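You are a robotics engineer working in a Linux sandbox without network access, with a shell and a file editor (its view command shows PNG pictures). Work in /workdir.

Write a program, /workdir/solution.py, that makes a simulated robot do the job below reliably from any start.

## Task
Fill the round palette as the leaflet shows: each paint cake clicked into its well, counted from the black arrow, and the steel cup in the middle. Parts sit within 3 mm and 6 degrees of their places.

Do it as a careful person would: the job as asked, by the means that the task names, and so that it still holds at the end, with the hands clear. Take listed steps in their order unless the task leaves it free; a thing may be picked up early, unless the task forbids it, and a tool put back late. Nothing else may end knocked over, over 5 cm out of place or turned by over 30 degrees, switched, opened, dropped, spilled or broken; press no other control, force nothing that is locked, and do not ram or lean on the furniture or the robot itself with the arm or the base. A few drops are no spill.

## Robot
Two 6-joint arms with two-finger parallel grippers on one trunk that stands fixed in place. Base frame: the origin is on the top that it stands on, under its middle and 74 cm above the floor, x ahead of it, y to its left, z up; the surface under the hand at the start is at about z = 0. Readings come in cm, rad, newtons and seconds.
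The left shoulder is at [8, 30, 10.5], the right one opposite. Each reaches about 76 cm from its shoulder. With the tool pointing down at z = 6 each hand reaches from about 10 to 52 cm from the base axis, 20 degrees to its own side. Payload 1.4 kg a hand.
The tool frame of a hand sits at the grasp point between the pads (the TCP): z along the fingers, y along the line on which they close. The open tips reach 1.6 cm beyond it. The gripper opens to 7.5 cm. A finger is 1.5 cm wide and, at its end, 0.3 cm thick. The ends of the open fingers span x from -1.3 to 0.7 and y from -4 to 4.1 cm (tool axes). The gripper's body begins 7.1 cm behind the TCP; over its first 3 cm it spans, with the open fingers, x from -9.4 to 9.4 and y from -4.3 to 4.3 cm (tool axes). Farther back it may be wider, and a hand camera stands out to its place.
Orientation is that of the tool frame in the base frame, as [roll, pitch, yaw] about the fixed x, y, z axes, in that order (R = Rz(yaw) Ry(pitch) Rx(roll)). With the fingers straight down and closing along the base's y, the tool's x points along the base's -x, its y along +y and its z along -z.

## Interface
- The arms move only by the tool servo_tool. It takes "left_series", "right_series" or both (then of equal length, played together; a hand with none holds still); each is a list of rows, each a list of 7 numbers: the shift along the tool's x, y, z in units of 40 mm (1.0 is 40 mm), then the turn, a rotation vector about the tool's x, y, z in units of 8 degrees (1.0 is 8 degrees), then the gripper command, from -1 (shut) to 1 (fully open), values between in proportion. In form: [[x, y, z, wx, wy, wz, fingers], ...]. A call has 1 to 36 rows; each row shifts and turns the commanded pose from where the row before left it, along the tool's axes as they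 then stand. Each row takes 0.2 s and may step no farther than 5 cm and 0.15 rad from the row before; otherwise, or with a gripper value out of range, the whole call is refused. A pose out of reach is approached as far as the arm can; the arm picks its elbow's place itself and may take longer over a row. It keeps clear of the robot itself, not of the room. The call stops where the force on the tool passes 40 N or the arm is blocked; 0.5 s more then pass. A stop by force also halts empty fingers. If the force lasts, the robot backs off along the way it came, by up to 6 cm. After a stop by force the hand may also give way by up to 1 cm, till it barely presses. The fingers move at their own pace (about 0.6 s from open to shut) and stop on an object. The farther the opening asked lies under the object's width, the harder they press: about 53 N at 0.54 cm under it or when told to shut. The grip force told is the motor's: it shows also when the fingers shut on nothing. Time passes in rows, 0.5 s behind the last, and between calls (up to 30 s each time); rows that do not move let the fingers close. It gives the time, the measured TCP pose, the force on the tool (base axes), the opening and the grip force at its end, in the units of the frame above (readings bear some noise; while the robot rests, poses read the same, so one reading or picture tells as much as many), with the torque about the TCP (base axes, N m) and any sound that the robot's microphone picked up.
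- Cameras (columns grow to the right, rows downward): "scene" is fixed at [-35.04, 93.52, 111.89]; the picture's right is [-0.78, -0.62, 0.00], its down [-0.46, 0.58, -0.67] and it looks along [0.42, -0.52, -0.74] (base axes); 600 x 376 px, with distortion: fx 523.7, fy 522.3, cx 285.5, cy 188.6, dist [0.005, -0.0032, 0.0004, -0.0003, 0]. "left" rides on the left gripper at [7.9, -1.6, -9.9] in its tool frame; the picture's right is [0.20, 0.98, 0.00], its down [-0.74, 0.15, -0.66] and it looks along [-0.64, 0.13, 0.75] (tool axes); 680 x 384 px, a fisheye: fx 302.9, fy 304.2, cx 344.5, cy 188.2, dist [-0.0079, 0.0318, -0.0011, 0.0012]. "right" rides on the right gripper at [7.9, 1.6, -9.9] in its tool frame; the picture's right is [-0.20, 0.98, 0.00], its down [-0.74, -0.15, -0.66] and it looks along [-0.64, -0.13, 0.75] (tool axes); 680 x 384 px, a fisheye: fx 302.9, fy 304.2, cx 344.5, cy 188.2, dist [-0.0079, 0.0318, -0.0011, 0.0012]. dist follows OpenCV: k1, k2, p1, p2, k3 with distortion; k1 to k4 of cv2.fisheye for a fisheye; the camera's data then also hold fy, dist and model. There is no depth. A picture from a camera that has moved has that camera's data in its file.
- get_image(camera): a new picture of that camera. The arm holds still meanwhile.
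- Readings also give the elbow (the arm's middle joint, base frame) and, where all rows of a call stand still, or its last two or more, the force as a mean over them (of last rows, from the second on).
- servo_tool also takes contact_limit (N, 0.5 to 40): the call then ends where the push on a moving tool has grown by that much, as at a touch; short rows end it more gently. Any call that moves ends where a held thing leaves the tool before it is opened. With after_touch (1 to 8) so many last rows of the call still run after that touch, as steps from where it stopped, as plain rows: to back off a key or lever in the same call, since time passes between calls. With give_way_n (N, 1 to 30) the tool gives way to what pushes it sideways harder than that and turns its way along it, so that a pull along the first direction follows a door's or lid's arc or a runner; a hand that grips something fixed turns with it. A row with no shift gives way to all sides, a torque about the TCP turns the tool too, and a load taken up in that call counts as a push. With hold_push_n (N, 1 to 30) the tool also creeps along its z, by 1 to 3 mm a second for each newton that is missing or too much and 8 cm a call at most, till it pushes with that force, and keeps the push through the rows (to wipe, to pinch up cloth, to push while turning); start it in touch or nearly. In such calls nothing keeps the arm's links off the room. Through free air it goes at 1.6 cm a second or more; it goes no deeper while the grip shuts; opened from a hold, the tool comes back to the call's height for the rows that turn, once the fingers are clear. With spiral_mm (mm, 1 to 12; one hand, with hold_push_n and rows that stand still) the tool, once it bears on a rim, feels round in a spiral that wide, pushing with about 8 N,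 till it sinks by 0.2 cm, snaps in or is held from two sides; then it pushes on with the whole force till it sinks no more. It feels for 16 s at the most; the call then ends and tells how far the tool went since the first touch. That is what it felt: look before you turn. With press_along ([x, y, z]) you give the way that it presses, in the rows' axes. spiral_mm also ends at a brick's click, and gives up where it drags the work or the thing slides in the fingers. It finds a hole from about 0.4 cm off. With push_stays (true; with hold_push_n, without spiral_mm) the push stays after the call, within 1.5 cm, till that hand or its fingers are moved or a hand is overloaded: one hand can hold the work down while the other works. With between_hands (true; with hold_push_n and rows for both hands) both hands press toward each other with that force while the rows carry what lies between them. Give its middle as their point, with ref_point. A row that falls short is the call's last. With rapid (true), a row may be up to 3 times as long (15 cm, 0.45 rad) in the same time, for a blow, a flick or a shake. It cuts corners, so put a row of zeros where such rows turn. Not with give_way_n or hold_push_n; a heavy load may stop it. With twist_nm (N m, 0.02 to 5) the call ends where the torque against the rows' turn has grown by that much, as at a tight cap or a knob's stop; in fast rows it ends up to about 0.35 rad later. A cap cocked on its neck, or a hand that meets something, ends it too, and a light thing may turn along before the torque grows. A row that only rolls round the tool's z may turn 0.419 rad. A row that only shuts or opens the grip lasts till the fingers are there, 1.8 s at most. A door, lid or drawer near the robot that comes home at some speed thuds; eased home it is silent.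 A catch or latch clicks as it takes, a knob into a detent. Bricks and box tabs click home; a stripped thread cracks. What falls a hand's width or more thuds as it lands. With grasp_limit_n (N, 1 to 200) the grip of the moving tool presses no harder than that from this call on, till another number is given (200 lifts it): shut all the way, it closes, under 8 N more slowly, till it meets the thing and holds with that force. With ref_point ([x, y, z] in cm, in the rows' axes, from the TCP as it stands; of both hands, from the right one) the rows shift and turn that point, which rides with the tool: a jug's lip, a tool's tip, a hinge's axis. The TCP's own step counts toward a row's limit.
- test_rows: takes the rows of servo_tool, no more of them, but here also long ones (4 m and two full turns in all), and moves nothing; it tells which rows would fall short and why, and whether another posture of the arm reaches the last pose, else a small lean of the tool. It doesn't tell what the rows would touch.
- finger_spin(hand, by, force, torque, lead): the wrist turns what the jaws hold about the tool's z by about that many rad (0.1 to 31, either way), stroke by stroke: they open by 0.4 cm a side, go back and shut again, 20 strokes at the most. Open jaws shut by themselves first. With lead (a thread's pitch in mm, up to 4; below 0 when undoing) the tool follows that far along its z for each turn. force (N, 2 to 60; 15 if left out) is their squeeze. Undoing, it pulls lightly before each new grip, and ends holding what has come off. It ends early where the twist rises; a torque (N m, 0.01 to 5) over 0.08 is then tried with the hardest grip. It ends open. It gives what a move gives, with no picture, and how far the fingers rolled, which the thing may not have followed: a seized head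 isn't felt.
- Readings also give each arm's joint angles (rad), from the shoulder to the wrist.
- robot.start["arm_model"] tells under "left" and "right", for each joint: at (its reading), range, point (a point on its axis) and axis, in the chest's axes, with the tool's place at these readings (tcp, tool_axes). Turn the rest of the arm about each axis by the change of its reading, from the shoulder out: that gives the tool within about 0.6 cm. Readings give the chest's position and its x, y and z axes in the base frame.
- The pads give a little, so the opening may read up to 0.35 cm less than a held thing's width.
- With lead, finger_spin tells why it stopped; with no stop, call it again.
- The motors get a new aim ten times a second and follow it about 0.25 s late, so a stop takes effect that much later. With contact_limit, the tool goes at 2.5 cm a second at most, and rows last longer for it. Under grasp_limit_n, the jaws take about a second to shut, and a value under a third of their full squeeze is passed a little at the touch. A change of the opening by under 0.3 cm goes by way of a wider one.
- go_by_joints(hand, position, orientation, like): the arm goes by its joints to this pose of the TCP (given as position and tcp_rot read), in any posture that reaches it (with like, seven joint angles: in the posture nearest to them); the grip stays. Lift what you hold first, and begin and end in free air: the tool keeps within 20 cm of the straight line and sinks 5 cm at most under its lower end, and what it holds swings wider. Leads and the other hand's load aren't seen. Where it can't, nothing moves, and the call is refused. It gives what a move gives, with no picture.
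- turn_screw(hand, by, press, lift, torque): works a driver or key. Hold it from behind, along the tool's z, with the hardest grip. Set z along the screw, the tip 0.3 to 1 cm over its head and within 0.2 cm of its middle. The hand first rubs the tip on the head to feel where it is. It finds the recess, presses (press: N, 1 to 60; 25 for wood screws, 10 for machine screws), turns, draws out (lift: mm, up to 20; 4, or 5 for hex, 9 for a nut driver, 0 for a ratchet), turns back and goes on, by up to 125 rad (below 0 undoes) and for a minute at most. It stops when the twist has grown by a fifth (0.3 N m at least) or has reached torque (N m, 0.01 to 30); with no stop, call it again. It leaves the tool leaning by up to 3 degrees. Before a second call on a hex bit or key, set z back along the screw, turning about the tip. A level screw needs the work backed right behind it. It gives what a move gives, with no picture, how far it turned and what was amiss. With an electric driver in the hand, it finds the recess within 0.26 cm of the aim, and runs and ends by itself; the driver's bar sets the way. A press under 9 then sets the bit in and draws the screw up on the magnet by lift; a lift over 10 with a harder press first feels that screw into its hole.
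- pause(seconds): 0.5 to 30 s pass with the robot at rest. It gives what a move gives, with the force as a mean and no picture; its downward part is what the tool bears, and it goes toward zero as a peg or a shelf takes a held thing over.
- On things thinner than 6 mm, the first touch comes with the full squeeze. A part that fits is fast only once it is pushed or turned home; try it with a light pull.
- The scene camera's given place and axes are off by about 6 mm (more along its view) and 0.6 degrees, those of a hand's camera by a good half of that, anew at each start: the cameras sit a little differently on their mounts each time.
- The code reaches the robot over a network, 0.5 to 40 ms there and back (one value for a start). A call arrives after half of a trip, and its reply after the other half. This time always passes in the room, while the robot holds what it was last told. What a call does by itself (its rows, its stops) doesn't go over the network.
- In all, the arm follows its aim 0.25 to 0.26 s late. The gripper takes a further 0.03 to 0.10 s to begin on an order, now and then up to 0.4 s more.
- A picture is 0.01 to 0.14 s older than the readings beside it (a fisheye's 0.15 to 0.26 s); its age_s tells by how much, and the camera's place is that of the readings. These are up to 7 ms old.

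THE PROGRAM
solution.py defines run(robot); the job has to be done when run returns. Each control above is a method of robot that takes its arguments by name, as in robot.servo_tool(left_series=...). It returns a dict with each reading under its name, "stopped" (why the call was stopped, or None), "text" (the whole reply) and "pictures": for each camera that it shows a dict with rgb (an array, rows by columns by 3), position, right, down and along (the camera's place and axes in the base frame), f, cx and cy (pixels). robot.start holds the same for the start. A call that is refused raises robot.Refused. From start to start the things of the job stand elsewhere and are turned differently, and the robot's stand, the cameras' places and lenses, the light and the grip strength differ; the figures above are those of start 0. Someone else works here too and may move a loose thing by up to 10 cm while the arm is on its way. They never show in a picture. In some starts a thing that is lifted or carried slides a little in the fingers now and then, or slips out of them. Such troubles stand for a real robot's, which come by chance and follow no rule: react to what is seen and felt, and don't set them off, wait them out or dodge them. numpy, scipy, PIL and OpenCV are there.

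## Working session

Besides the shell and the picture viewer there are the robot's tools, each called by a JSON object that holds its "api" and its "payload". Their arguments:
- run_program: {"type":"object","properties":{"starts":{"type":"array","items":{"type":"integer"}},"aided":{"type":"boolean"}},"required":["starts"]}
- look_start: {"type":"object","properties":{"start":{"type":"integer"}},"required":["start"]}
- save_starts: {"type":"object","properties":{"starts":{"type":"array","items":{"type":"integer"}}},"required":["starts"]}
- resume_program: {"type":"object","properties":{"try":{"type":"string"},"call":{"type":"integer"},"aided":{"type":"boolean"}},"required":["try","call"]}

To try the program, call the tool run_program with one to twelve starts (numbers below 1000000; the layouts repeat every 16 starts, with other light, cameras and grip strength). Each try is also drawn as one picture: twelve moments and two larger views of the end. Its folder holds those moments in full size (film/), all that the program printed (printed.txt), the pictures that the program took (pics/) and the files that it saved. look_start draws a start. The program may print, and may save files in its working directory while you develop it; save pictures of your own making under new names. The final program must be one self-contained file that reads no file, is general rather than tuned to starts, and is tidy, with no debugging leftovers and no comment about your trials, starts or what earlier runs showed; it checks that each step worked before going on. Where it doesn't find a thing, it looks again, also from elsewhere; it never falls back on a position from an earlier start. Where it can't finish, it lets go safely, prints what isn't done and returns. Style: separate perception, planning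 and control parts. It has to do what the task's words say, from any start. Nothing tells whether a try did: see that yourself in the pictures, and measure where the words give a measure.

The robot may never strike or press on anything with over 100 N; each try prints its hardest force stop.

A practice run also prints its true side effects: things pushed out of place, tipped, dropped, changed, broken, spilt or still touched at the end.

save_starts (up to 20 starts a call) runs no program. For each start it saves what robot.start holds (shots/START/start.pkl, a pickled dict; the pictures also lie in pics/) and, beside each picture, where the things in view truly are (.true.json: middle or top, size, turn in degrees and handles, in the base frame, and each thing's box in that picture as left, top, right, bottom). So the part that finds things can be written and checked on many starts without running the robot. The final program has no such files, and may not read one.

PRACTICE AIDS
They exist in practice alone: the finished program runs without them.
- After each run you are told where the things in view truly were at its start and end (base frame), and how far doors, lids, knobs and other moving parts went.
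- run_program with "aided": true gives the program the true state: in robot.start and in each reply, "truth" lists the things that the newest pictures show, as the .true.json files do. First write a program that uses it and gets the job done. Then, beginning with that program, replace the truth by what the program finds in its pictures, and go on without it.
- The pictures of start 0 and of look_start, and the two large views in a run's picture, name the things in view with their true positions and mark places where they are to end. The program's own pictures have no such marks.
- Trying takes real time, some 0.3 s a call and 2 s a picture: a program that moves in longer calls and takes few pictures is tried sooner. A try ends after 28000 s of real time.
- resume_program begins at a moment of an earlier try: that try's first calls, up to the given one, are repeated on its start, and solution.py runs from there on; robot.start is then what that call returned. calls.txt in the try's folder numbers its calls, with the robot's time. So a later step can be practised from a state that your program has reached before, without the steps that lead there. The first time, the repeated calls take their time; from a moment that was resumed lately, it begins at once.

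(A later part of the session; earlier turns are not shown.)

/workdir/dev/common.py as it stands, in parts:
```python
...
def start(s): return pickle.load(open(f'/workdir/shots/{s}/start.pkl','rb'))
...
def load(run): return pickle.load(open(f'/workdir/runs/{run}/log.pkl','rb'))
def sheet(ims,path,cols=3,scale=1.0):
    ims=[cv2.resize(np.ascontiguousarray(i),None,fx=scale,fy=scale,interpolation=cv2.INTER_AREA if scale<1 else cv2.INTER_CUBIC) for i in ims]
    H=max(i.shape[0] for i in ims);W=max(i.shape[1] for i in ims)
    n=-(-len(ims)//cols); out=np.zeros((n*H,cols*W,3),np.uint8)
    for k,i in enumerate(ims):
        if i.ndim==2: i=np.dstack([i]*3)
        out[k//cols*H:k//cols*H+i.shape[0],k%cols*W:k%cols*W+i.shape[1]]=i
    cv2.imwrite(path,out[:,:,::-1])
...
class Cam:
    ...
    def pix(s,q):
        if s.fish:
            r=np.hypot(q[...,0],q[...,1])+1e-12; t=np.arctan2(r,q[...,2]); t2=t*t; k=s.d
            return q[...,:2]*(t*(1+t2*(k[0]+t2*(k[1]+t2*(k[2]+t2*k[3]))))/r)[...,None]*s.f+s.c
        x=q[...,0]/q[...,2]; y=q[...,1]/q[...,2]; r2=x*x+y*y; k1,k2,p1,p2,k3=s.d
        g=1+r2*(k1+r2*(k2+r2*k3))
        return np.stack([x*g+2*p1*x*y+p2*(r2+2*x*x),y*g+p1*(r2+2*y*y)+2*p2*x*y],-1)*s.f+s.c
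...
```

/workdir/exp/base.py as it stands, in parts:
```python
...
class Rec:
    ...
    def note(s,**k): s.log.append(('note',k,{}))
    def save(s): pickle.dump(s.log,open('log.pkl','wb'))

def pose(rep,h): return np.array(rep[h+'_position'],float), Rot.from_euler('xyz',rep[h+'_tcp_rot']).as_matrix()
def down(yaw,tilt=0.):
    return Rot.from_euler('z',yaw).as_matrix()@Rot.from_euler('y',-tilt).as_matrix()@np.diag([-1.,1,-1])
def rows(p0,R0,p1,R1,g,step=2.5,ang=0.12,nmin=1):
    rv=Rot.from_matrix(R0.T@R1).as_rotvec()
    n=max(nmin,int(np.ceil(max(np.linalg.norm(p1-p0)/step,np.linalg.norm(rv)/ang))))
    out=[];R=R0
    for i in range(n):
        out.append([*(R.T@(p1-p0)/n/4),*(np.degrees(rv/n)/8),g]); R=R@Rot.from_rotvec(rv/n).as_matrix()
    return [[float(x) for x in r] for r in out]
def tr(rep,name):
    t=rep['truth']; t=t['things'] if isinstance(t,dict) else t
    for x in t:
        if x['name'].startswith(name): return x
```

View /workdir/out/a.png

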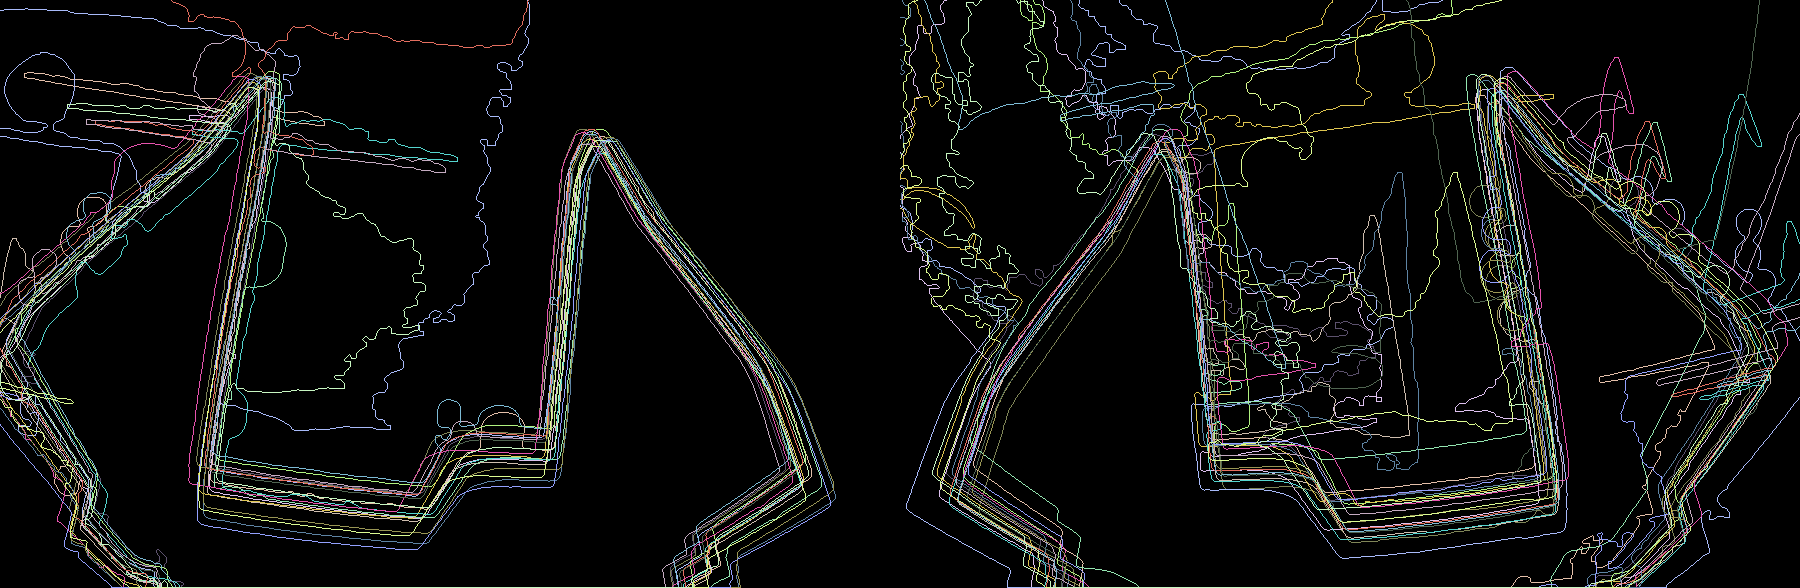

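```bash
cd /workdir; cat >> exp/base.py <<'E'
def Rz(a): return Rot.from_euler('z',a).as_matrix()
def Ry(a): return Rot.from_euler('y',a).as_matrix()
def Rx(a): return Rot.from_euler('x',a).as_matrix()
LIM=np.array([[-2.58,3.01],[-1.53,2.05],[.04,3.05],[-1.53,1.53],[.04,3.1],[-2.05,2.05]])
def ik(h,p,R):
    s=1 if h=='right' else -1
    W=p-R@[4.4,0,16.63]-[6,-30*s,10.5]; az=np.arctan2(W[1],W[0]); M=Rz(-az)@R
    pitch=np.arctan2(M[0,2],M[2,2])%(2*np.pi); side=-np.arcsin(M[1,2]); roll=np.arctan2(M[1,0],M[1,1])
    r=np.hypot(W[0],W[1])-2-7.4*np.sin(pitch); z=W[2]-7.4*np.cos(pitch); d=np.hypot(r,z); L2=np.hypot(24.5,6)
    c=(d*d-26.4**2-L2**2)/(2*26.4*L2)
    if abs(c)>.98: return None
    e=np.arccos(c); q1=np.arctan2(r,z)-np.arctan2(L2*np.sin(e),26.4+L2*c); q3=e+np.arctan2(6,24.5)
    q=np.array([s*az,q1,q3,pitch-q1-q3,np.pi/2+s*side,s*roll])
    return q if ((q>LIM[:,0]+.03)&(q<LIM[:,1]-.03)).all() else None
E
cat > exp/e2.py <<'E'
def run(robot):
    r=Rec(robot); rng=np.random.default_rng(1)
    try:
        pal=np.array(tr(r.start,'round')['centre'])
        def go(h,p,R,g=1,**k):
            t=time.time(); rep=r.servo_tool(**{h+'_series':rows(*pose(r.last,h),p,R,g,step=3.5,nmin=3)+[[0,0,0,0,0,0,g]]},**k); print(h,p.round(1),rep['t'],rep['stopped'],round(time.time()-t,2)); return rep
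        park=lambda h,s: go(h,np.array([24.,-45*s,12]),down(-.7*s))
        park('left',-1);park('right',1)
        r.get_image(camera='scene')
        for h,s in (('right',1),('left',-1)):
            base=np.array([6,-30.*s]); n=0
            while n<16:
                p=pal+[rng.uniform(-12,7),rng.uniform(-14,6)*s,rng.uniform(6,13)]; az=np.arctan2(*(p[:2]-base)[::-1])
                R=Rz(az)@Ry(np.pi-rng.uniform(-.25,.35))@Rx(rng.uniform(-.25,.25))@Rz(rng.uniform(-1.3,1.3))
                q=ik(h,p,R)
                v=R.T@(pal-p)-[7.9,1.6*s,-9.9]; v/=np.linalg.norm(v)
                if q is None or not -.55<v@[-.74,-.15*s,-.66]<-.02 or abs(v@[-.2*s,.98,0])>.5: continue
                rep=go(h,p,R,[1,-.3,.2,-1][n%4]); n+=1
                print('  q',(np.delete(rep[h+'_joint angles'],2)-q).round(3)); t=time.time(); r.get_image(camera=h); print('  pic',round(time.time()-t,2))
            for rad,az,z,tilt in ((24,.9,22,.1),(22,-.3,20,0),(20,1.5,15,-.15),(18,.3,12,-.3)):
                p=np.r_[base+rad*np.array([np.cos(az*s),np.sin(az*s)]),z]; R=down(az*s,tilt); print(ik(h,p,R))
                if 'every row' in r.test_rows(**{h+'_series':rows(*pose(r.last,h),p,R,1,step=3.5)})['text']:
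                    go(h,p,R,-1); r.note(tag='survey'); r.get_image(camera=h)
            park(h,s)
    finally: r.save()
E
cat exp/base.py exp/e2.py > solution.py; python3 -c "
exec(open('exp/base.py').read())
d=pickle.load(open('shots/0/start.pkl','rb'))
for h in ('left','right'): print(ik(h,*pose(d,h)),d[h+'_joint angles'])
for tilt in (-.6,-.4,-.2,0,.2,.4,.6,.8):
    print(tilt,[(rad,max([z for z in range(1,50) if ik('right',np.array([6.+rad,-30,z]),down(0,tilt)) is not None],default=None)) for rad in range(5,70,5)])
"
```

```text
[0.00448253 0.43496303 1.26809156 1.43649297 1.56522001 0.00807529] [0.005, 0.433, 0.0, 1.271, 1.435, 1.566, 0.007]
[0.00361426 0.43230925 1.27232705 1.42788304 1.56430495 0.01120669] [0.003, 0.433, 0.0, 1.271, 1.429, 1.564, 0.012]
-0.6 [(5, 8), (10, 8), (15, 7), (20, 5), (25, 2), (30, None), (35, None), (40, None), (45, None), (50, None), (55, None), (60, None), (65, None)]
-0.4 [(5, 9), (10, 10), (15, 10), (20, 9), (25, 7), (30, 4), (35, None), (40, None), (45, None), (50, None), (55, None), (60, None), (65, None)]
-0.2 [(5, 9), (10, 12), (15, 13), (20, 13), (25, 12), (30, 10), (35, 7), (40, 1), (45, None), (50, None), (55, None), (60, None), (65, None)]
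0 [(5, 10), (10, 13), (15, 16), (20, 17), (25, 16), (30, 16), (35, 13), (40, 10), (45, 4), (50, None), (55, None), (60, None), (65, None)]
0.2 [(5, 11), (10, 16), (15, 19), (20, 20), (25, 21), (30, 21), (35, 19), (40, 17), (45, 13), (50, 5), (55, None), (60, None), (65, None)]
0.4 [(5, 12), (10, 19), (15, 22), (20, 25), (25, 26), (30, 26), (35, 25), (40, 24), (45, 20), (50, 15), (55, 5), (60, None), (65, None)]
0.6 [(5, None), (10, 22), (15, 27), (20, 30), (25, 31), (30, 32), (35, 31), (40, 30), (45, 27), (50, 22), (55, 16), (60, 6), (65, None)]
0.8 [(5, None), (10, 28), (15, 32), (20, 35), (25, 37), (30, 37), (35, 37), (40, 36), (45, 33), (50, 29), (55, 24), (60, 17), (65, 6)]
```

{"api": "run_program", "payload": {"starts": [3,8,10], "aided": true}}

```text
start 3: the program ran to its end; ended at 105 s after 85 calls; force stops 0; side effects: none; picture: runs/004_start3/film.png
truly, at the start (base frame, cm): round palette middle [35.4, -2.1, 1.0], turned -87.0 degrees; steel water cup middle [37.4, -20.5, 2.4], turned -119.0 degrees; yellow paint cake middle [22.3, -29.1, 1.5], turned -22.0 degrees; orange paint cake middle [42.5, 34.4, 0.9], turned 151.0 degrees; red paint cake middle [27.1, -27.9, 1.5], turned 25.0 degrees; pink paint cake middle [34.5, 37.6, 0.9], turned 65.0 degrees; purple paint cake middle [37.3, 32.1, 0.9], turned -175.0 degrees; blue paint cake middle [5.9, -13.4, 0.9], turned 91.0 degrees; teal paint cake middle [20.9, -0.3, 0.9], turned 130.0 degrees; green paint cake middle [14.5, -0.9, 0.9], turned 45.0 degrees; brown paint cake middle [14.2, 24.8, 0.9], turned 97.0 degrees; black paint cake middle [36.7, -28.5, 1.5], turned -151.0 degrees; white paint cake middle [25.6, 16.2, 1.5], turned 63.0 degrees; second cake board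 middle [31.5, -23.0, 0.5], turned -90.0 degrees; first cake board middle [31.5, 21.0, 0.5], turned -90.0 degrees; colour wheel leaflet middle [58.9, 2.7, 13.3], turned -89.0 degrees
truly, at the end (base frame, cm): round palette middle [35.4, -2.1, 1.0], turned -87.0 degrees; steel water cup middle [37.4, -20.5, 2.4], turned -119.0 degrees; yellow paint cake middle [22.3, -29.1, 1.5], turned -22.0 degrees; orange paint cake middle [42.5, 34.4, 0.9], turned 151.0 degrees; red paint cake middle [27.1, -27.9, 1.5], turned 25.0 degrees; pink paint cake middle [34.5, 37.6, 0.9], turned 65.0 degrees; purple paint cake middle [37.3, 32.1, 0.9], turned -175.0 degrees; blue paint cake middle [5.9, -13.4, 0.9], turned 91.0 degrees; teal paint cake middle [20.9, -0.3, 0.9], turned 130.0 degrees; green paint cake middle [14.5, -0.9, 0.9], turned 45.0 degrees; brown paint cake middle [14.2, 24.8, 0.9], turned 97.0 degrees; black paint cake middle [36.7, -28.5, 1.5], turned -151.0 degrees; white paint cake middle [25.6, 16.2, 1.5], turned 63.0 degrees; second cake board middle [31.5, -23.0, 0.5], turned -90.0 degrees; first cake board middle [31.5, 21.0, 0.5], turned -90.0 degrees
0.018]
  pic 2.19
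right [33.  -0.4  9.1] 28.1 None 1.08
  q [ 0.002  0.    -0.004  0.005 -0.004 -0.006]
  pic 1.52
right [27.  -8.3  8.6] 32.7 None 3.1
  q [-0.004 -0.003  0.006 -0.005  0.002 -0.001]
  pic 1.93
right [37.6 -7.2  8.5] 36.3 None 3.14
  q [ 0.    -0.004  0.003 -0.01   0.001  0.008]
  pic 1.52
right [30.3 -0.9  7.2] 37.9 None 1.18
  q [ 0.003 -0.012  0.018 -0.008 -0.003 -0.008]
  pic 2.05
right [24.8  3.2 10.8] 39.3 None 0.83
  q [-0.003  0.009 -0.005  0.01  -0.007 -0.006]
  pic 1.52
right [ 24.  -12.4  11.7] 42.1 None 1.81
  q [ 0.005  0.004 -0.006 -0.005  0.006  0.005]
  pic 1.5
right [26.3 -5.9  8. ] 46.7 None 2.87
  q [ 0.002 -0.003  0.003  0.003 -0.003  0.014]
  pic 2.03
None
None
None
right [  7.4 -10.1  15. ] 48.8 None 1.41
None
right [ 23.2 -24.7  12. ] 51.9 None 2.25
right [ 24. -45.  12.] 54.5 None 1.58
left [24.3  8.4  8.3] 60.0 None 4.3
  q [ 0.002 -0.004  0.012 -0.006  0.007  0.003]
  pic 2.07
left [41.5 -4.  11.7] 65.2 None 4.19
  q [ 0.006  0.002 -0.01   0.012  0.001 -0.008]
  pic 2.02
left [28.9  9.9 12.2] 67.2 None 1.69
  q [-0.001  0.004  0.004 -0.013 -0.01   0.008]
  pic 1.58
left [31.6 -1.8  8.1] 68.8 None 1.31
  q [ 0.001 -0.005  0.007  0.    -0.001  0.002]
  pic 1.48
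left [27.5  3.6 10.2] 70.4 None 1.14
  q [ 0.004  0.005 -0.002  0.004  0.017 -0.005]
  pic 1.94
left [39.1 10.7  7.7] 72.2 None 1.65
  q [-0.003 -0.004  0.006 -0.006 -0.008  0.007]
  pic 1.56
left [25.9  4.2  9.4] 74.0 None 1.42
  q [-0.002  0.     0.002 -0.005 -0.009 -0.01 ]
  pic 1.46
left [35.4 -0.4  7.2] 78.4 None 3.76
  q [-0.001 -0.004  0.004  0.     0.006  0.009]
  pic 2.11
left [35.7 -7.   9.4] 82.4 None 3.75
  q [ 0.    -0.007  0.01  -0.01  -0.004 -0.008]
  pic 1.55
left [28.7  0.9 10.9] 85.2 None 2.69
  q [ 0.     0.009 -0.009  0.004  0.006  0.015]
  pic 2.12
left [35.2  6.9  9.8] 86.6 None 1.08
  q [-0.001  0.003  0.     0.006 -0.002 -0.006]
  pic 1.7
left [37.6  9.4 12.6] 88.0 None 1.36
  q [-0.    -0.005  0.002 -0.008 -0.012 -0.008]
  pic 1.69
left [27.5 -3.7  8.9] 89.8 None 1.04
  q [-0.003  0.009 -0.014  0.017  0.009 -0.004]
  pic 1.52
left [26.7  2.2  9.6] 92.0 None 1.4
  q [ 0.002  0.003  0.008 -0.013 -0.004  0.003]
  pic 1.96
left [39.2 10.9 12.8] 95.0 None 2.86
  q [-0.005 -0.005  0.005 -0.002 -0.004  0.003]
  pic 1.49
left [26.5  3.1 10.1] 96.8 None 1.21
  q [-0.001 -0.005  0.006 -0.006 -0.007 -0.005]
  pic 1.47
None
None
None
left [ 7.4 10.1 15. ] 98.9 None 1.2
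None
left [23.2 24.7 12. ] 101.9 None 2.52
left [24. 45. 12.] 104.5 None 1.76

start 8: the program ran to its end; ended at 100 s after 85 calls; force stops 0; side effects: none; picture: runs/004_start8/film.png
truly, at the start (base frame, cm): round palette middle [28.8, 3.1, 1.0], turned 175.0 degrees; steel water cup middle [37.4, -14.2, 2.4], turned 12.0 degrees; yellow paint cake middle [44.4, -3.2, 0.9], turned -65.0 degrees; orange paint cake middle [27.5, 28.8, 1.5], turned -16.0 degrees; red paint cake middle [16.7, -12.3, 0.9], turned 27.0 degrees; pink paint cake middle [44.6, 11.8, 0.9], turned -104.0 degrees; purple paint cake middle [6.1, 12.2, 0.9], turned 10.0 degrees; blue paint cake middle [19.1, -31.0, 0.9], turned -178.0 degrees; teal paint cake middle [33.6, 42.7, 0.9], turned 72.0 degrees; green paint cake middle [39.2, -23.6, 1.5], turned 84.0 degrees; brown paint cake middle [34.0, 22.4, 1.5], turned 139.0 degrees; black paint cake middle [28.7, -31.4, 0.9], turned -73.0 degrees; white paint cake middle [16.0, 23.6, 0.9], turned -144.0 degrees; first cake board middle [31.5, 26.0, 0.5], turned -90.0 degrees; second cake board middle [31.5, -18.0, 0.5], turned -90.0 degrees; colour wheel leaflet middle [59.6, 6.9, 13.3], turned -89.0 degrees
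truly, at the end (base frame, cm): round palette middle [23.5, 6.0, 1.0], turned 175.0 degrees; steel water cup middle [37.4, -14.2, 2.4], turned 12.0 degrees; yellow paint cake middle [44.4, -3.2, 0.9], turned -65.0 degrees; orange paint cake middle [27.5, 28.8, 1.5], turned -16.0 degrees; red paint cake middle [16.7, -12.3, 0.9], turned 27.0 degrees; pink paint cake middle [44.6, 11.8, 0.9], turned -104.0 degrees; purple paint cake middle [6.1, 12.2, 0.9], turned 10.0 degrees; blue paint cake middle [19.1, -31.0, 0.9], turned -178.0 degrees; teal paint cake middle [33.6, 42.7, 0.9], turned 72.0 degrees; green paint cake middle [39.2, -23.6, 1.5], turned 84.0 degrees; brown paint cake middle [34.0, 22.4, 1.5], turned 139.0 degrees; black paint cake middle [28.7, -31.4, 0.9], turned -73.0 degrees; white paint cake middle [16.0, 23.6, 0.9], turned -144.0 degrees; first cake board middle [31.5, 26.0, 0.5], turned -90.0 degrees; second cake board middle [31.5, -18.0, 0.5], turned -90.0 degrees
07 -0.003]
  pic 1.45
right [29.9 -0.9  7.5] 26.3 None 3.98
  q [-0.     0.001  0.003 -0.006  0.009  0.01 ]
  pic 1.6
right [26.4  4.8  9.1] 27.7 None 1.11
  q [ 0.002  0.001  0.002  0.002 -0.01  -0.001]
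  pic 1.68
right [20.4 -3.1  8.6] 32.1 None 2.53
  q [-0.004 -0.001  0.003 -0.005  0.005 -0.012]
  pic 1.46
right [24.  -0.8  7.1] 35.9 None 2.58
  q [-0.002 -0.004 -0.006  0.006 -0.01   0.015]
  pic 2.09
right [31.  -2.   8.5] 37.6 None 1.29
  q [ 0.002  0.014 -0.014  0.013  0.011 -0.003]
  pic 1.55
right [23.7  4.3  7.2] 39.2 None 1.3
  q [ 0.006 -0.015  0.015 -0.014 -0.005 -0.008]
  pic 1.46
right [18.2  8.4 10.8] 40.6 None 1.16
  q [-0.007  0.01  -0.003  0.004 -0.004 -0.004]
  pic 1.68
None
None
None
right [  7.4 -10.1  15. ] 42.9 None 1.31
None
right [ 23.2 -24.7  12. ] 45.9 None 2.05
right [ 24. -45.  12.] 48.5 None 2.18
left [17.4 13.4 11.7] 54.0 None 4.48
  q [ 0.001 -0.016  0.005  0.008 -0.006  0.005]
  pic 2.43
left [19.7  6.9  8. ] 58.4 None 3.57
  q [ 0.002  0.009 -0.009 -0.001  0.006 -0.013]
  pic 1.61
left [34.9  1.2 11.7] 60.4 None 1.54
  q [ 0.    -0.013  0.014 -0.011  0.006  0.002]
  pic 2.01
left [22.3 15.1 12.2] 62.3 None 1.77
  q [-0.008  0.005 -0.005  0.002 -0.01   0.002]
  pic 1.53
left [25.   3.4  8.1] 64.1 None 1.25
  q [ 0.007  0.002  0.005 -0.001 -0.005  0.004]
  pic 1.57
left [20.9  8.8 10.2] 65.7 None 1.32
  q [ 0.001 -0.001  0.     0.006  0.007 -0.006]
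  pic 2.01
left [32.5 15.9  7.7] 67.3 None 1.31
  q [ 0.001 -0.009  0.013 -0.006 -0.001  0.012]
  pic 1.53
left [19.3  9.4  9.4] 69.1 None 1.47
  q [-0.01   0.004  0.001 -0.008 -0.008 -0.018]
  pic 1.51
left [28.8  4.8  7.2] 73.2 None 3.02
  q [-0.005 -0.008  0.001 -0.001  0.005  0.009]
  pic 2.14
left [29.1 -1.8  9.4] 77.2 None 2.57
  q [-0.003  0.005 -0.003 -0.002 -0.012 -0.019]
  pic 1.53
left [22.1  6.1 10.9] 80.0 None 2.1
  q [ 0.005  0.001  0.004 -0.005  0.005  0.017]
  pic 2.4
left [28.6 12.1  9.8] 81.6 None 1.35
  q [ 0.001  0.001 -0.004  0.011  0.004  0.001]
  pic 1.78
left [22.   5.6 12.6] 84.2 None 2.29
  q [ 0.001 -0.006  0.009 -0.013 -0.003 -0.002]
  pic 1.58
left [31.  14.6 12.6] 86.8 None 2.03
  q [-0.002  0.002 -0.008  0.007 -0.001 -0.012]
  pic 1.91
left [20.9  1.5  8.9] 88.5 None 1.57
  q [ 0.001  0.007 -0.014  0.004  0.004  0.002]
  pic 1.5
left [20.1  7.4  9.6] 90.7 None 1.5
  q [ 0.002 -0.008  0.015 -0.01   0.005  0.001]
  pic 1.47
None
None
None
left [ 7.4 10.1 15. ] 94.6 None 2.73
None
left [23.2 24.7 12. ] 97.4 None 2.26
left [24. 45. 12.] 100.0 None 1.87

start 10: the program ran to its end; ended at 98 s after 85 calls; force stops 0; side effects: none; picture: runs/004_start10/film.png
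truly, at the start (base frame, cm): round palette middle [31.5, 4.0, 1.0], turned -90.0 degrees; steel water cup middle [29.8, -13.9, 2.4], turned -63.0 degrees; yellow paint cake middle [44.8, 0.6, 0.9], turned -101.0 degrees; orange paint cake middle [14.4, 8.3, 0.9], turned 103.0 degrees; red paint cake middle [13.5, 1.2, 0.9], turned 10.0 degrees; pink paint cake middle [24.4, 23.4, 1.5], turned -138.0 degrees; purple paint cake middle [45.3, 6.7, 0.9], turned 3.0 degrees; blue paint cake middle [38.6, -30.5, 0.9], turned 74.0 degrees; teal paint cake middle [15.8, 29.6, 0.9], turned 42.0 degrees; green paint cake middle [46.0, -6.4, 0.9], turned 144.0 degrees; brown paint cake middle [38.8, 25.4, 1.5], turned -115.0 degrees; black paint cake middle [12.8, -17.9, 0.9], turned -44.0 degrees; white paint cake middle [44.4, 21.9, 0.9], turned -13.0 degrees; first cake board middle [31.5, 26.0, 0.5], turned -90.0 degrees; second cake board middle [30.4, -17.5, 0.5], turned -86.0 degrees; colour wheel leaflet middle [60.1, 5.7, 13.3], turned -90.0 degrees
truly, at the end (base frame, cm): round palette middle [31.5, 4.0, 1.0], turned -90.0 degrees; steel water cup middle [29.8, -13.9, 2.4], turned -63.0 degrees; yellow paint cake middle [44.8, 0.6, 0.9], turned -101.0 degrees; orange paint cake middle [14.4, 8.3, 0.9], turned 103.0 degrees; red paint cake middle [13.5, 1.2, 0.9], turned 10.0 degrees; pink paint cake middle [24.4, 23.4, 1.5], turned -138.0 degrees; purple paint cake middle [45.3, 6.7, 0.9], turned 3.0 degrees; blue paint cake middle [38.6, -30.5, 0.9], turned 74.0 degrees; teal paint cake middle [15.8, 29.6, 0.9], turned 42.0 degrees; green paint cake middle [46.0, -6.4, 0.9], turned 144.0 degrees; brown paint cake middle [38.8, 25.4, 1.5], turned -115.0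 degrees; black paint cake middle [12.8, -17.9, 0.9], turned -44.0 degrees; white paint cake middle [44.4, 21.9, 0.9], turned -13.0 degrees; first cake board middle [31.5, 26.0, 0.5], turned -90.0 degrees; second cake board middle [30.4, -17.5, 0.5], turned -86.0 degrees
  0.004]
  pic 1.66
right [32.6  0.   7.5] 25.8 None 1.76
  q [-0.004  0.003 -0.005  0.002  0.001  0.005]
  pic 1.81
right [29.1  5.7  9.1] 27.1 None 0.74
  q [ 0.001 -0.006  0.013  0.002 -0.012 -0.008]
  pic 1.62
right [23.1 -2.2  8.6] 31.4 None 2.57
  q [ 0.001  0.003 -0.005 -0.006  0.009 -0.001]
  pic 1.61
right [26.7  0.1  7.1] 35.2 None 3.49
  q [-0.    -0.002  0.002  0.002 -0.006  0.01 ]
  pic 2.09
right [33.7 -1.1  8.5] 36.9 None 1.46
  q [ 0.004  0.006 -0.003  0.004  0.013  0.004]
  pic 1.67
right [26.4  5.2  7.2] 38.4 None 1.74
  q [-0.002 -0.016  0.013 -0.015 -0.01  -0.021]
  pic 1.54
right [20.9  9.3 10.8] 39.8 None 1.26
  q [-0.002  0.02  -0.033  0.028 -0.002  0.007]
  pic 1.57
None
None
None
right [  7.4 -10.1  15. ] 41.9 None 1.53
None
right [ 23.2 -24.7  12. ] 44.9 None 2.28
right [ 24. -45.  12.] 47.4 None 2.13
left [20.1 14.3 11.7] 52.7 None 4.97
  q [ 0.007 -0.002  0.007 -0.005 -0.002  0.012]
  pic 2.47
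left [22.4  7.8  8. ] 57.0 None 3.44
  q [ 0.01   0.009 -0.013  0.011  0.003 -0.002]
  pic 1.66
left [37.6  2.1 11.7] 58.8 None 1.93
  q [-0.003 -0.003  0.003 -0.009  0.004 -0.003]
  pic 2.22
left [25.  16.  12.2] 60.7 None 1.23
  q [-0.008  0.017 -0.023  0.009 -0.009 -0.004]
  pic 1.73
left [27.7  4.3  8.1] 62.4 None 1.55
  q [ 0.015 -0.013  0.028 -0.015 -0.001  0.011]
  pic 1.57
left [23.6  9.7 10.2] 64.0 None 1.34
  q [ 0.004  0.001 -0.004  0.015  0.006 -0.001]
  pic 2.03
left [22.  10.3  9.4] 65.3 None 0.87
  q [-0.014 -0.006 -0.001 -0.001 -0.002 -0.006]
  pic 1.49
left [31.5  5.7  7.2] 69.6 None 2.99
  q [ 0.    -0.002  0.007 -0.01   0.002  0.007]
  pic 2.15
left [31.8 -0.9  9.4] 73.6 None 2.75
  q [ 0.003  0.006 -0.015  0.006 -0.008 -0.007]
  pic 1.58
left [24.8  7.  10.9] 76.3 None 1.98
  q [ 0.001  0.002 -0.004  0.004  0.005  0.009]
  pic 2.35
left [31.3 13.   9.8] 77.8 None 1.45
  q [ 0.    -0.002  0.009  0.004  0.003 -0.004]
  pic 1.7
left [24.7  6.5 12.6] 80.4 None 2.14
  q [-0.001  0.001 -0.002 -0.011 -0.005 -0.001]
  pic 1.84
left [33.7 15.5 12.6] 82.9 None 2.73
  q [-0.002  0.004 -0.003  0.004  0.001 -0.009]
  pic 1.99
left [23.6  2.4  8.9] 84.6 None 1.14
  q [ 0.005 -0.004 -0.008  0.007  0.008  0.006]
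  pic 1.57
left [22.8  8.3  9.6] 86.8 None 1.47
  q [-0.005  0.006 -0.001 -0.001 -0.001 -0.007]
  pic 1.6
left [35.3 17.  12.8] 89.5 None 2.01
  q [-0.005  0.003 -0.001 -0.     0.     0.005]
  pic 1.92
None
None
None
left [ 7.4 10.1 15. ] 92.0 None 1.69
None
left [23.2 24.7 12. ] 95.0 None 1.9
left [24. 45. 12.] 97.5 None 1.84
```

```bash
cd /workdir; ls runs; head -12 runs/*start8/printed.txt
```

```text
002_start1
003_start2
004_start10
004_start3
004_start8
left [24. 45. 12.] 2.2 None 1.41
right [ 24. -45.  12.] 4.3 None 1.36
right [26.5  8.1  8. ] 8.5 None 3.46
  q [ 0.006 -0.021  0.022 -0.007  0.008  0.004]
  pic 3.3
right [23.1  4.9  9.1] 9.9 None 1.26
  q [-0.     0.004 -0.004  0.001  0.001 -0.004]
  pic 2.54
right [20.7 -5.7 12.3] 13.4 None 3.75
  q [ 0.005  0.01  -0.008  0.003 -0.008 -0.003]
  pic 1.92
right [26.6 -8.6 11.4] 14.8 None 1.19
```

```bash
cd /workdir; cat > dev/fingers.py <<'E'
import sys; sys.path.insert(0,'dev')
from common import *
from scipy.optimize import least_squares
from scipy.ndimage import map_coordinates, gaussian_filter
from scipy.sparse import lil_matrix
np.set_printoptions(precision=3,suppress=True,linewidth=170)
def tool_cam(pic,rep,h):
    c=Cam(pic); p=np.array(rep[h+'_position']); R=Rot.from_euler('xyz',rep[h+'_tcp_rot']).as_matrix()
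    c.p=R.T@(c.p-p); c.R=R.T@c.R; c.w=rep[h+'_grip_width']; c.h=h; c.g=gaussian_filter(c.rgb.astype(float).mean(2),.7); return c
groups=[]
for s in range(20):
    d=start(s)
    for h in ('left','right'): groups.append([tool_cam(d['pictures'][h],d,h)])
for run,s in (('003_start2',2),('004_start3',3),('004_start8',8),('004_start10',10)):
    for n,k,o in load(run):
        if 'left_position' in o: last=o
        if n=='get_image' and k['camera']!='scene':
            h=k['camera']; groups[2*s+(h=='right')].append(tool_cam(o['pictures'][h],last,h))
# T inner tip, A outer tip, B bend, C shoulder, D far tip, E far root
V0=np.array([[.75,.02,1.55],[.75,.2,1.5],[.8,.6,-1.1],[1,2.2,-5],[-.4,.05,1.6],[-4.5,.3,-3.4]])
SEG=[(1,2,.1,.85,14),(2,3,.12,.9,14),(4,5,.06,.85,18),(0,4,.25,.8,4),(0,1,.4,.6,2)]
def contour(V,c):
    P=[];T=[]
    for sg in (1,-1):
        W=(V+[0,c.w/2,0])*[1,sg,1]; inner=c.w/2-sg*c.p[1]>1.5 and c.w>2
        for i,j,a,b,n in SEG:
            if 4 in (i,j) and not inner: continue
            P.append(W[i]+np.linspace(a,b,n)[:,None]*(W[j]-W[i])); T.append(np.tile((W[j]-W[i])*sg*(-1 if 4 in (i,j) else 1),(n,1)))
    return np.vstack(P),np.vstack(T)
def proj(c,x,P): return c.pix((P-c.p-x[:3])@Rot.from_rotvec(x[3:]).as_matrix()@c.R)
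def normals(c,x,P,T):
    uv=proj(c,x,P); t=proj(c,x,P+.001*T)-uv; n=np.c_[t[:,1],-t[:,0]]; return uv,n/np.linalg.norm(n,axis=1)[:,None]
def measure(c,x,V,rng):
    uv,n=normals(c,x,*contour(V,c)); s=np.arange(-rng-.5,rng+.51,.5); q=uv[:,None]+s[None,:,None]*n[:,None]
    pr=map_coordinates(c.g,[q[...,1],q[...,0]],order=1); d=pr[:,2:]-pr[:,:-2]
    j=np.clip((d/(pr[:,:-2]+10)).argmax(1) if rng>3 else d.argmax(1),1,d.shape[1]-2); i=np.arange(len(j)); a,b,e=d[i,j-1],d[i,j],d[i,j+1]
    off=s[j+1]+.5*np.clip(.5*(a-e)/(a-2*b+e-1e-9),-1,1)
    return (b>5)*1.,uv+off[:,None]*n,n
def res(g,x,V,M): return np.r_[np.concatenate([((proj(c,x,contour(V,c)[0])-m)*n).sum(1)*ok for c,(ok,m,n) in zip(g,M)]),x[:3]/.25*.5,x[3:]/.007*.5]
X=np.zeros((len(groups),6)); V=V0.copy()
for gi,g in enumerate(groups):
    for rng in (20,12,6,4):
        M=[measure(c,X[gi],V,rng) for c in g[:5]]; X[gi]=least_squares(lambda x:res(g[:5],x,V,M),X[gi],loss='soft_l1',f_scale=rng/6).x
for rng in (5,3,2,2):
    MM=[[measure(c,x,V,rng) for c in g] for g,x in zip(groups,X)]
    for it in range(4):
        J=[];r=[]
        for gi,(g,M) in enumerate(zip(groups,MM)):
            r0=res(g,X[gi],V,M); j=np.zeros((len(r0),18+6*len(groups)))
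            for k in range(18): j[:,k]=(res(g,X[gi],V+1e-4*np.eye(18)[k].reshape(6,3),M)-r0)/1e-4
            for k in range(6): j[:,18+6*gi+k]=(res(g,X[gi]+1e-5*np.eye(6)[k],V,M)-r0)/1e-5
            w=1/np.sqrt(1+(r0/(rng/5))**2); w[-6:]=2; J.append(j*w[:,None]); r.append(r0*w)
        j=np.zeros((18,18+6*len(groups))); j[:,:18]=np.eye(18)*2; J.append(j); r.append((V-V0).ravel()*2)
        J=np.vstack(J); r=np.concatenate(r); d=-np.linalg.solve(J.T@J,J.T@r); V+=d[:18].reshape(6,3); X+=d[18:].reshape(-1,6)
    print(np.median(abs(r[r!=0]))); print(V)
print(X[:,:3].mean(0),X[:,:3].std(0),np.degrees(X[:,3:]).mean(0),np.degrees(X[:,3:]).std(0))
for gi in (5,6,7,16,17,20,21): print(gi,X[gi,:3],np.degrees(X[gi,3:]),groups[gi][0].p, groups[gi][-1].p)
Pp=np.array([(g[0].p+x[:3])*[1,1 if g[0].h=='right' else -1,1] for g,x in zip(groups,X)]); print(Pp.mean(0),Pp.std(0), Pp[::2].mean(0),Pp[1::2].mean(0))
E
time python3 dev/fingers.py
```

```text
0.4719756190674681
[[ 0.697  0.033  1.433]
 [ 0.831  0.198  1.237]
 [ 0.886  0.642 -1.412]
 [ 0.921  1.995 -4.736]
 [-0.319 -0.057  1.285]
 [-4.009  0.116 -2.803]]
0.3551705040688117
[[ 0.75  -0.019  1.376]
 [ 0.875  0.198  1.253]
 [ 0.899  0.656 -1.451]
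 [ 0.937  2.123 -5.064]
 [-0.37  -0.06   1.258]
 [-4.417  0.12  -3.335]]
0.2862735320982126
[[ 0.752 -0.027  1.354]
 [ 0.877  0.196  1.267]
 [ 0.9    0.657 -1.453]
 [ 0.929  2.108 -5.01 ]
 [-0.391 -0.071  1.213]
 [-4.482  0.127 -3.454]]
0.2858229143507317
[[ 0.749 -0.028  1.356]
 [ 0.877  0.196  1.27 ]
 [ 0.9    0.657 -1.453]
 [ 0.929  2.123 -5.043]
 [-0.408 -0.07   1.206]
 [-4.468  0.128 -3.449]]
[-0.001  0.014  0.008] [0.308 0.202 0.35 ] [-0.135 -0.006 -0.034] [0.262 0.181 0.223]
5 [-0.125  0.185 -0.108] [-0.604  0.224 -0.402] [ 7.78   1.547 -9.981] [ 7.9    1.481 -9.972]
6 [ 0.096  0.108 -0.001] [0.109 0.128 0.397] [ 7.898 -1.719 -9.906] [ 7.858 -1.737 -9.908]
7 [0.047 0.251 0.289] [-0.812 -0.103 -0.329] [ 7.783  1.583 -9.95 ] [  7.81    1.547 -10.016]
16 [-0.323 -0.208  0.239] [ 0.267 -0.026 -0.326] [ 7.957 -1.589 -9.864] [ 7.942 -1.601 -9.891]
17 [ 0.314 -0.003 -0.894] [-0.906 -0.346 -0.759] [ 8.009  1.591 -9.957] [ 8.004  1.663 -9.916]
20 [-0.165  0.072 -0.295] [-0.357  0.392  0.053] [ 7.866 -1.627 -9.925] [ 7.858 -1.577 -9.907]
21 [ 0.008 -0.292  0.382] [-0.284 -0.288 -0.546] [ 7.946  1.777 -9.972] [  7.889   1.743 -10.022]
[ 7.908  1.609 -9.922] [0.306 0.151 0.347] [ 7.877  1.599 -9.956] [ 7.939  1.618 -9.889]
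real	0m15.101s
user	0m16.285s
sys	0m0.624s
```

```bash
cd /workdir; sed -e 's/^SEG=/V0=np.vstack([V0,V0])\nSEG=/' -e 's/W=(V+\[0,c.w\/2,0\])/W=((V[:6] if sg*c.p[1]>0 else V[6:])+[0,c.w\/2,0])/' -e 's/\b18+/36+/g; s/range(18)/range(36)/; s/eye(18)/eye(36)/g; s/reshape(6,3)/reshape(12,3)/g; s/((18,/((36,/; s/:18\]/:36]/g; s/\[18:/[36:/' dev/fingers.py > dev/fingers2.py
cat >> dev/fingers2.py <<'E'
ims=[]
for k in (1,2,4):
    c=groups[21][k]; im=cv2.resize((255*(c.rgb/255.)**.6).astype(np.uint8),None,fx=4,fy=4,interpolation=cv2.INTER_CUBIC)
    for u in proj(c,X[21],contour(V,c)[0]): cv2.circle(im,tuple(np.round(u*4+1.5).astype(int)),1,(255,0,0),-1)
    ims.append(im[480:880,750:2050])
sheet(ims,'out/a.png',1)
E
python3 dev/fingers2.py | tail -22
```

```text
0.28144607296210433
[[ 0.73  -0.045  1.38 ]
 [ 0.895  0.193  1.258]
 [ 0.901  0.672 -1.467]
 [ 0.928  2.131 -5.011]
 [-0.662 -0.054  1.154]
 [-4.407  0.129 -3.503]
 [ 0.618  0.07   1.552]
 [ 0.918  0.164  1.21 ]
 [ 0.939  0.615 -1.481]
 [ 0.96   2.074 -5.057]
 [-0.504  0.011  1.403]
 [-4.564  0.174 -3.345]]
[0.    0.014 0.014] [0.308 0.2   0.352] [-0.135 -0.004 -0.033] [0.227 0.185 0.204]
5 [-0.129  0.225 -0.1  ] [-0.45   0.236 -0.331] [ 7.78   1.547 -9.981] [ 7.9    1.481 -9.972]
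6 [0.097 0.032 0.004] [-0.111  0.076  0.177] [ 7.898 -1.719 -9.906] [ 7.858 -1.737 -9.908]
7 [0.04  0.297 0.281] [-0.63  -0.051 -0.257] [ 7.783  1.583 -9.95 ] [  7.81    1.547 -10.016]
16 [-0.328 -0.268  0.247] [ 0.09  -0.038 -0.49 ] [ 7.957 -1.589 -9.864] [ 7.942 -1.601 -9.891]
17 [ 0.318  0.062 -0.902] [-0.675 -0.366 -0.634] [ 8.009  1.591 -9.957] [ 8.004  1.663 -9.916]
20 [-0.163  0.001 -0.31 ] [-0.575  0.379 -0.128] [ 7.866 -1.627 -9.925] [ 7.858 -1.577 -9.907]
21 [ 0.02  -0.222  0.375] [-0.076 -0.38  -0.345] [ 7.946  1.777 -9.972] [  7.889   1.743 -10.022]
[ 7.909  1.633 -9.917] [0.306 0.151 0.349] [ 7.878  1.623 -9.95 ] [ 7.94   1.644 -9.883]
```

View /workdir/out/a.png

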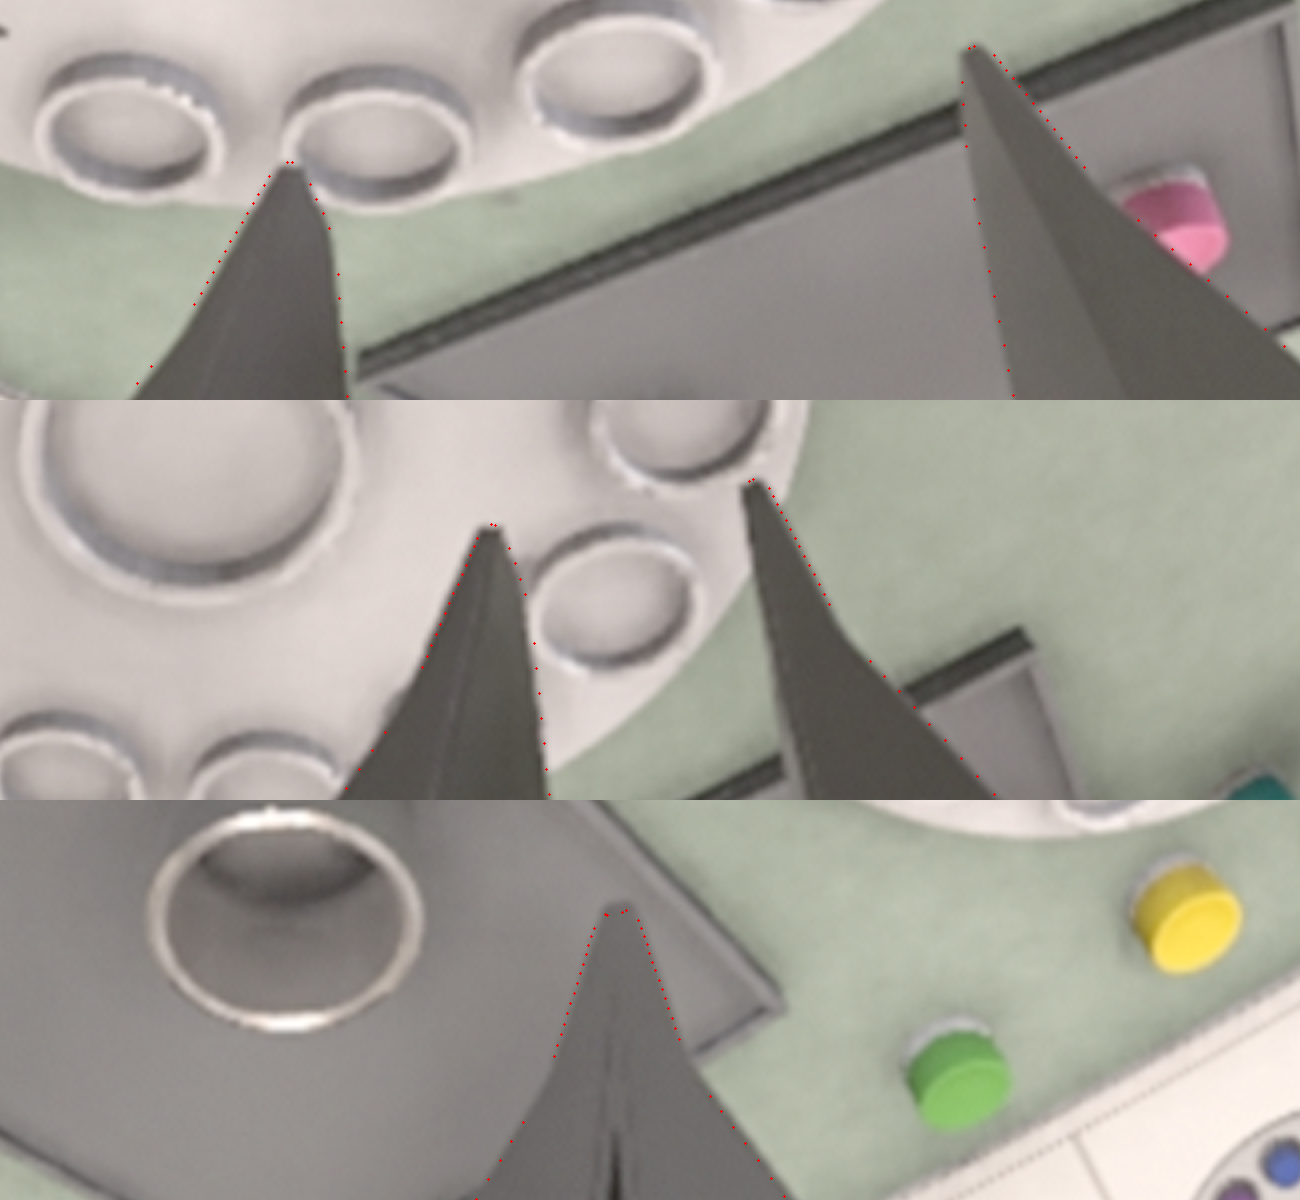

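```bash
cd /workdir; sed -i 's/^# T inner tip/for g in groups:\n    for c in g[1:]: c.p=g[0].p; c.R=g[0].R\n# T inner tip/' dev/fingers.py dev/fingers2.py; python3 dev/fingers.py | tail -16;  python3 dev/fingers2.py | tail -22 | head -14
```

```text
0.22684151284845508
[[ 0.753 -0.034  1.349]
 [ 0.892  0.183  1.261]
 [ 0.922  0.645 -1.491]
 [ 0.961  2.085 -5.038]
 [-0.409 -0.069  1.211]
 [-4.494  0.123 -3.514]]
[-0.001  0.02   0.009] [0.304 0.205 0.345] [-0.114  0.002 -0.002] [0.283 0.17  0.177]
5 [-0.022  0.17  -0.112] [-0.565  0.197 -0.045] [ 7.78   1.547 -9.981] [ 7.78   1.547 -9.981]
6 [0.103 0.079 0.008] [0.18  0.093 0.084] [ 7.898 -1.719 -9.906] [ 7.898 -1.719 -9.906]
7 [0.178 0.202 0.288] [-0.649 -0.18  -0.389] [ 7.783  1.583 -9.95 ] [ 7.783  1.583 -9.95 ]
16 [-0.241 -0.157  0.059] [ 0.639  0.033 -0.031] [ 7.957 -1.589 -9.864] [ 7.957 -1.589 -9.864]
17 [ 0.219  0.195 -0.868] [-0.926 -0.33  -0.446] [ 8.009  1.591 -9.957] [ 8.009  1.591 -9.957]
20 [-0.134  0.198 -0.215] [-0.079  0.3    0.409] [ 7.866 -1.627 -9.925] [ 7.866 -1.627 -9.925]
21 [-0.156 -0.328  0.386] [-0.397 -0.171 -0.27 ] [ 7.946  1.777 -9.972] [ 7.946  1.777 -9.972]
[ 7.908  1.598 -9.922] [0.299 0.153 0.341] [ 7.88   1.581 -9.958] [ 7.936  1.614 -9.885]
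0.19613980465252698
[[ 0.868 -0.096  1.143]
 [ 0.913  0.18   1.24 ]
 [ 0.928  0.659 -1.505]
 [ 0.948  2.12  -5.043]
 [-0.556 -0.097  0.925]
 [-4.354  0.109 -3.59 ]
 [ 0.667  0.032  1.471]
 [ 0.964  0.128  1.154]
 [ 0.971  0.587 -1.512]
 [ 0.984  2.049 -5.057]
 [-0.501  0.006  1.385]
 [-4.622  0.206 -3.317]]
[-0.003  0.021  0.019] [0.304 0.204 0.345] [-0.114  0.005  0.002] [0.215 0.171 0.155]
```

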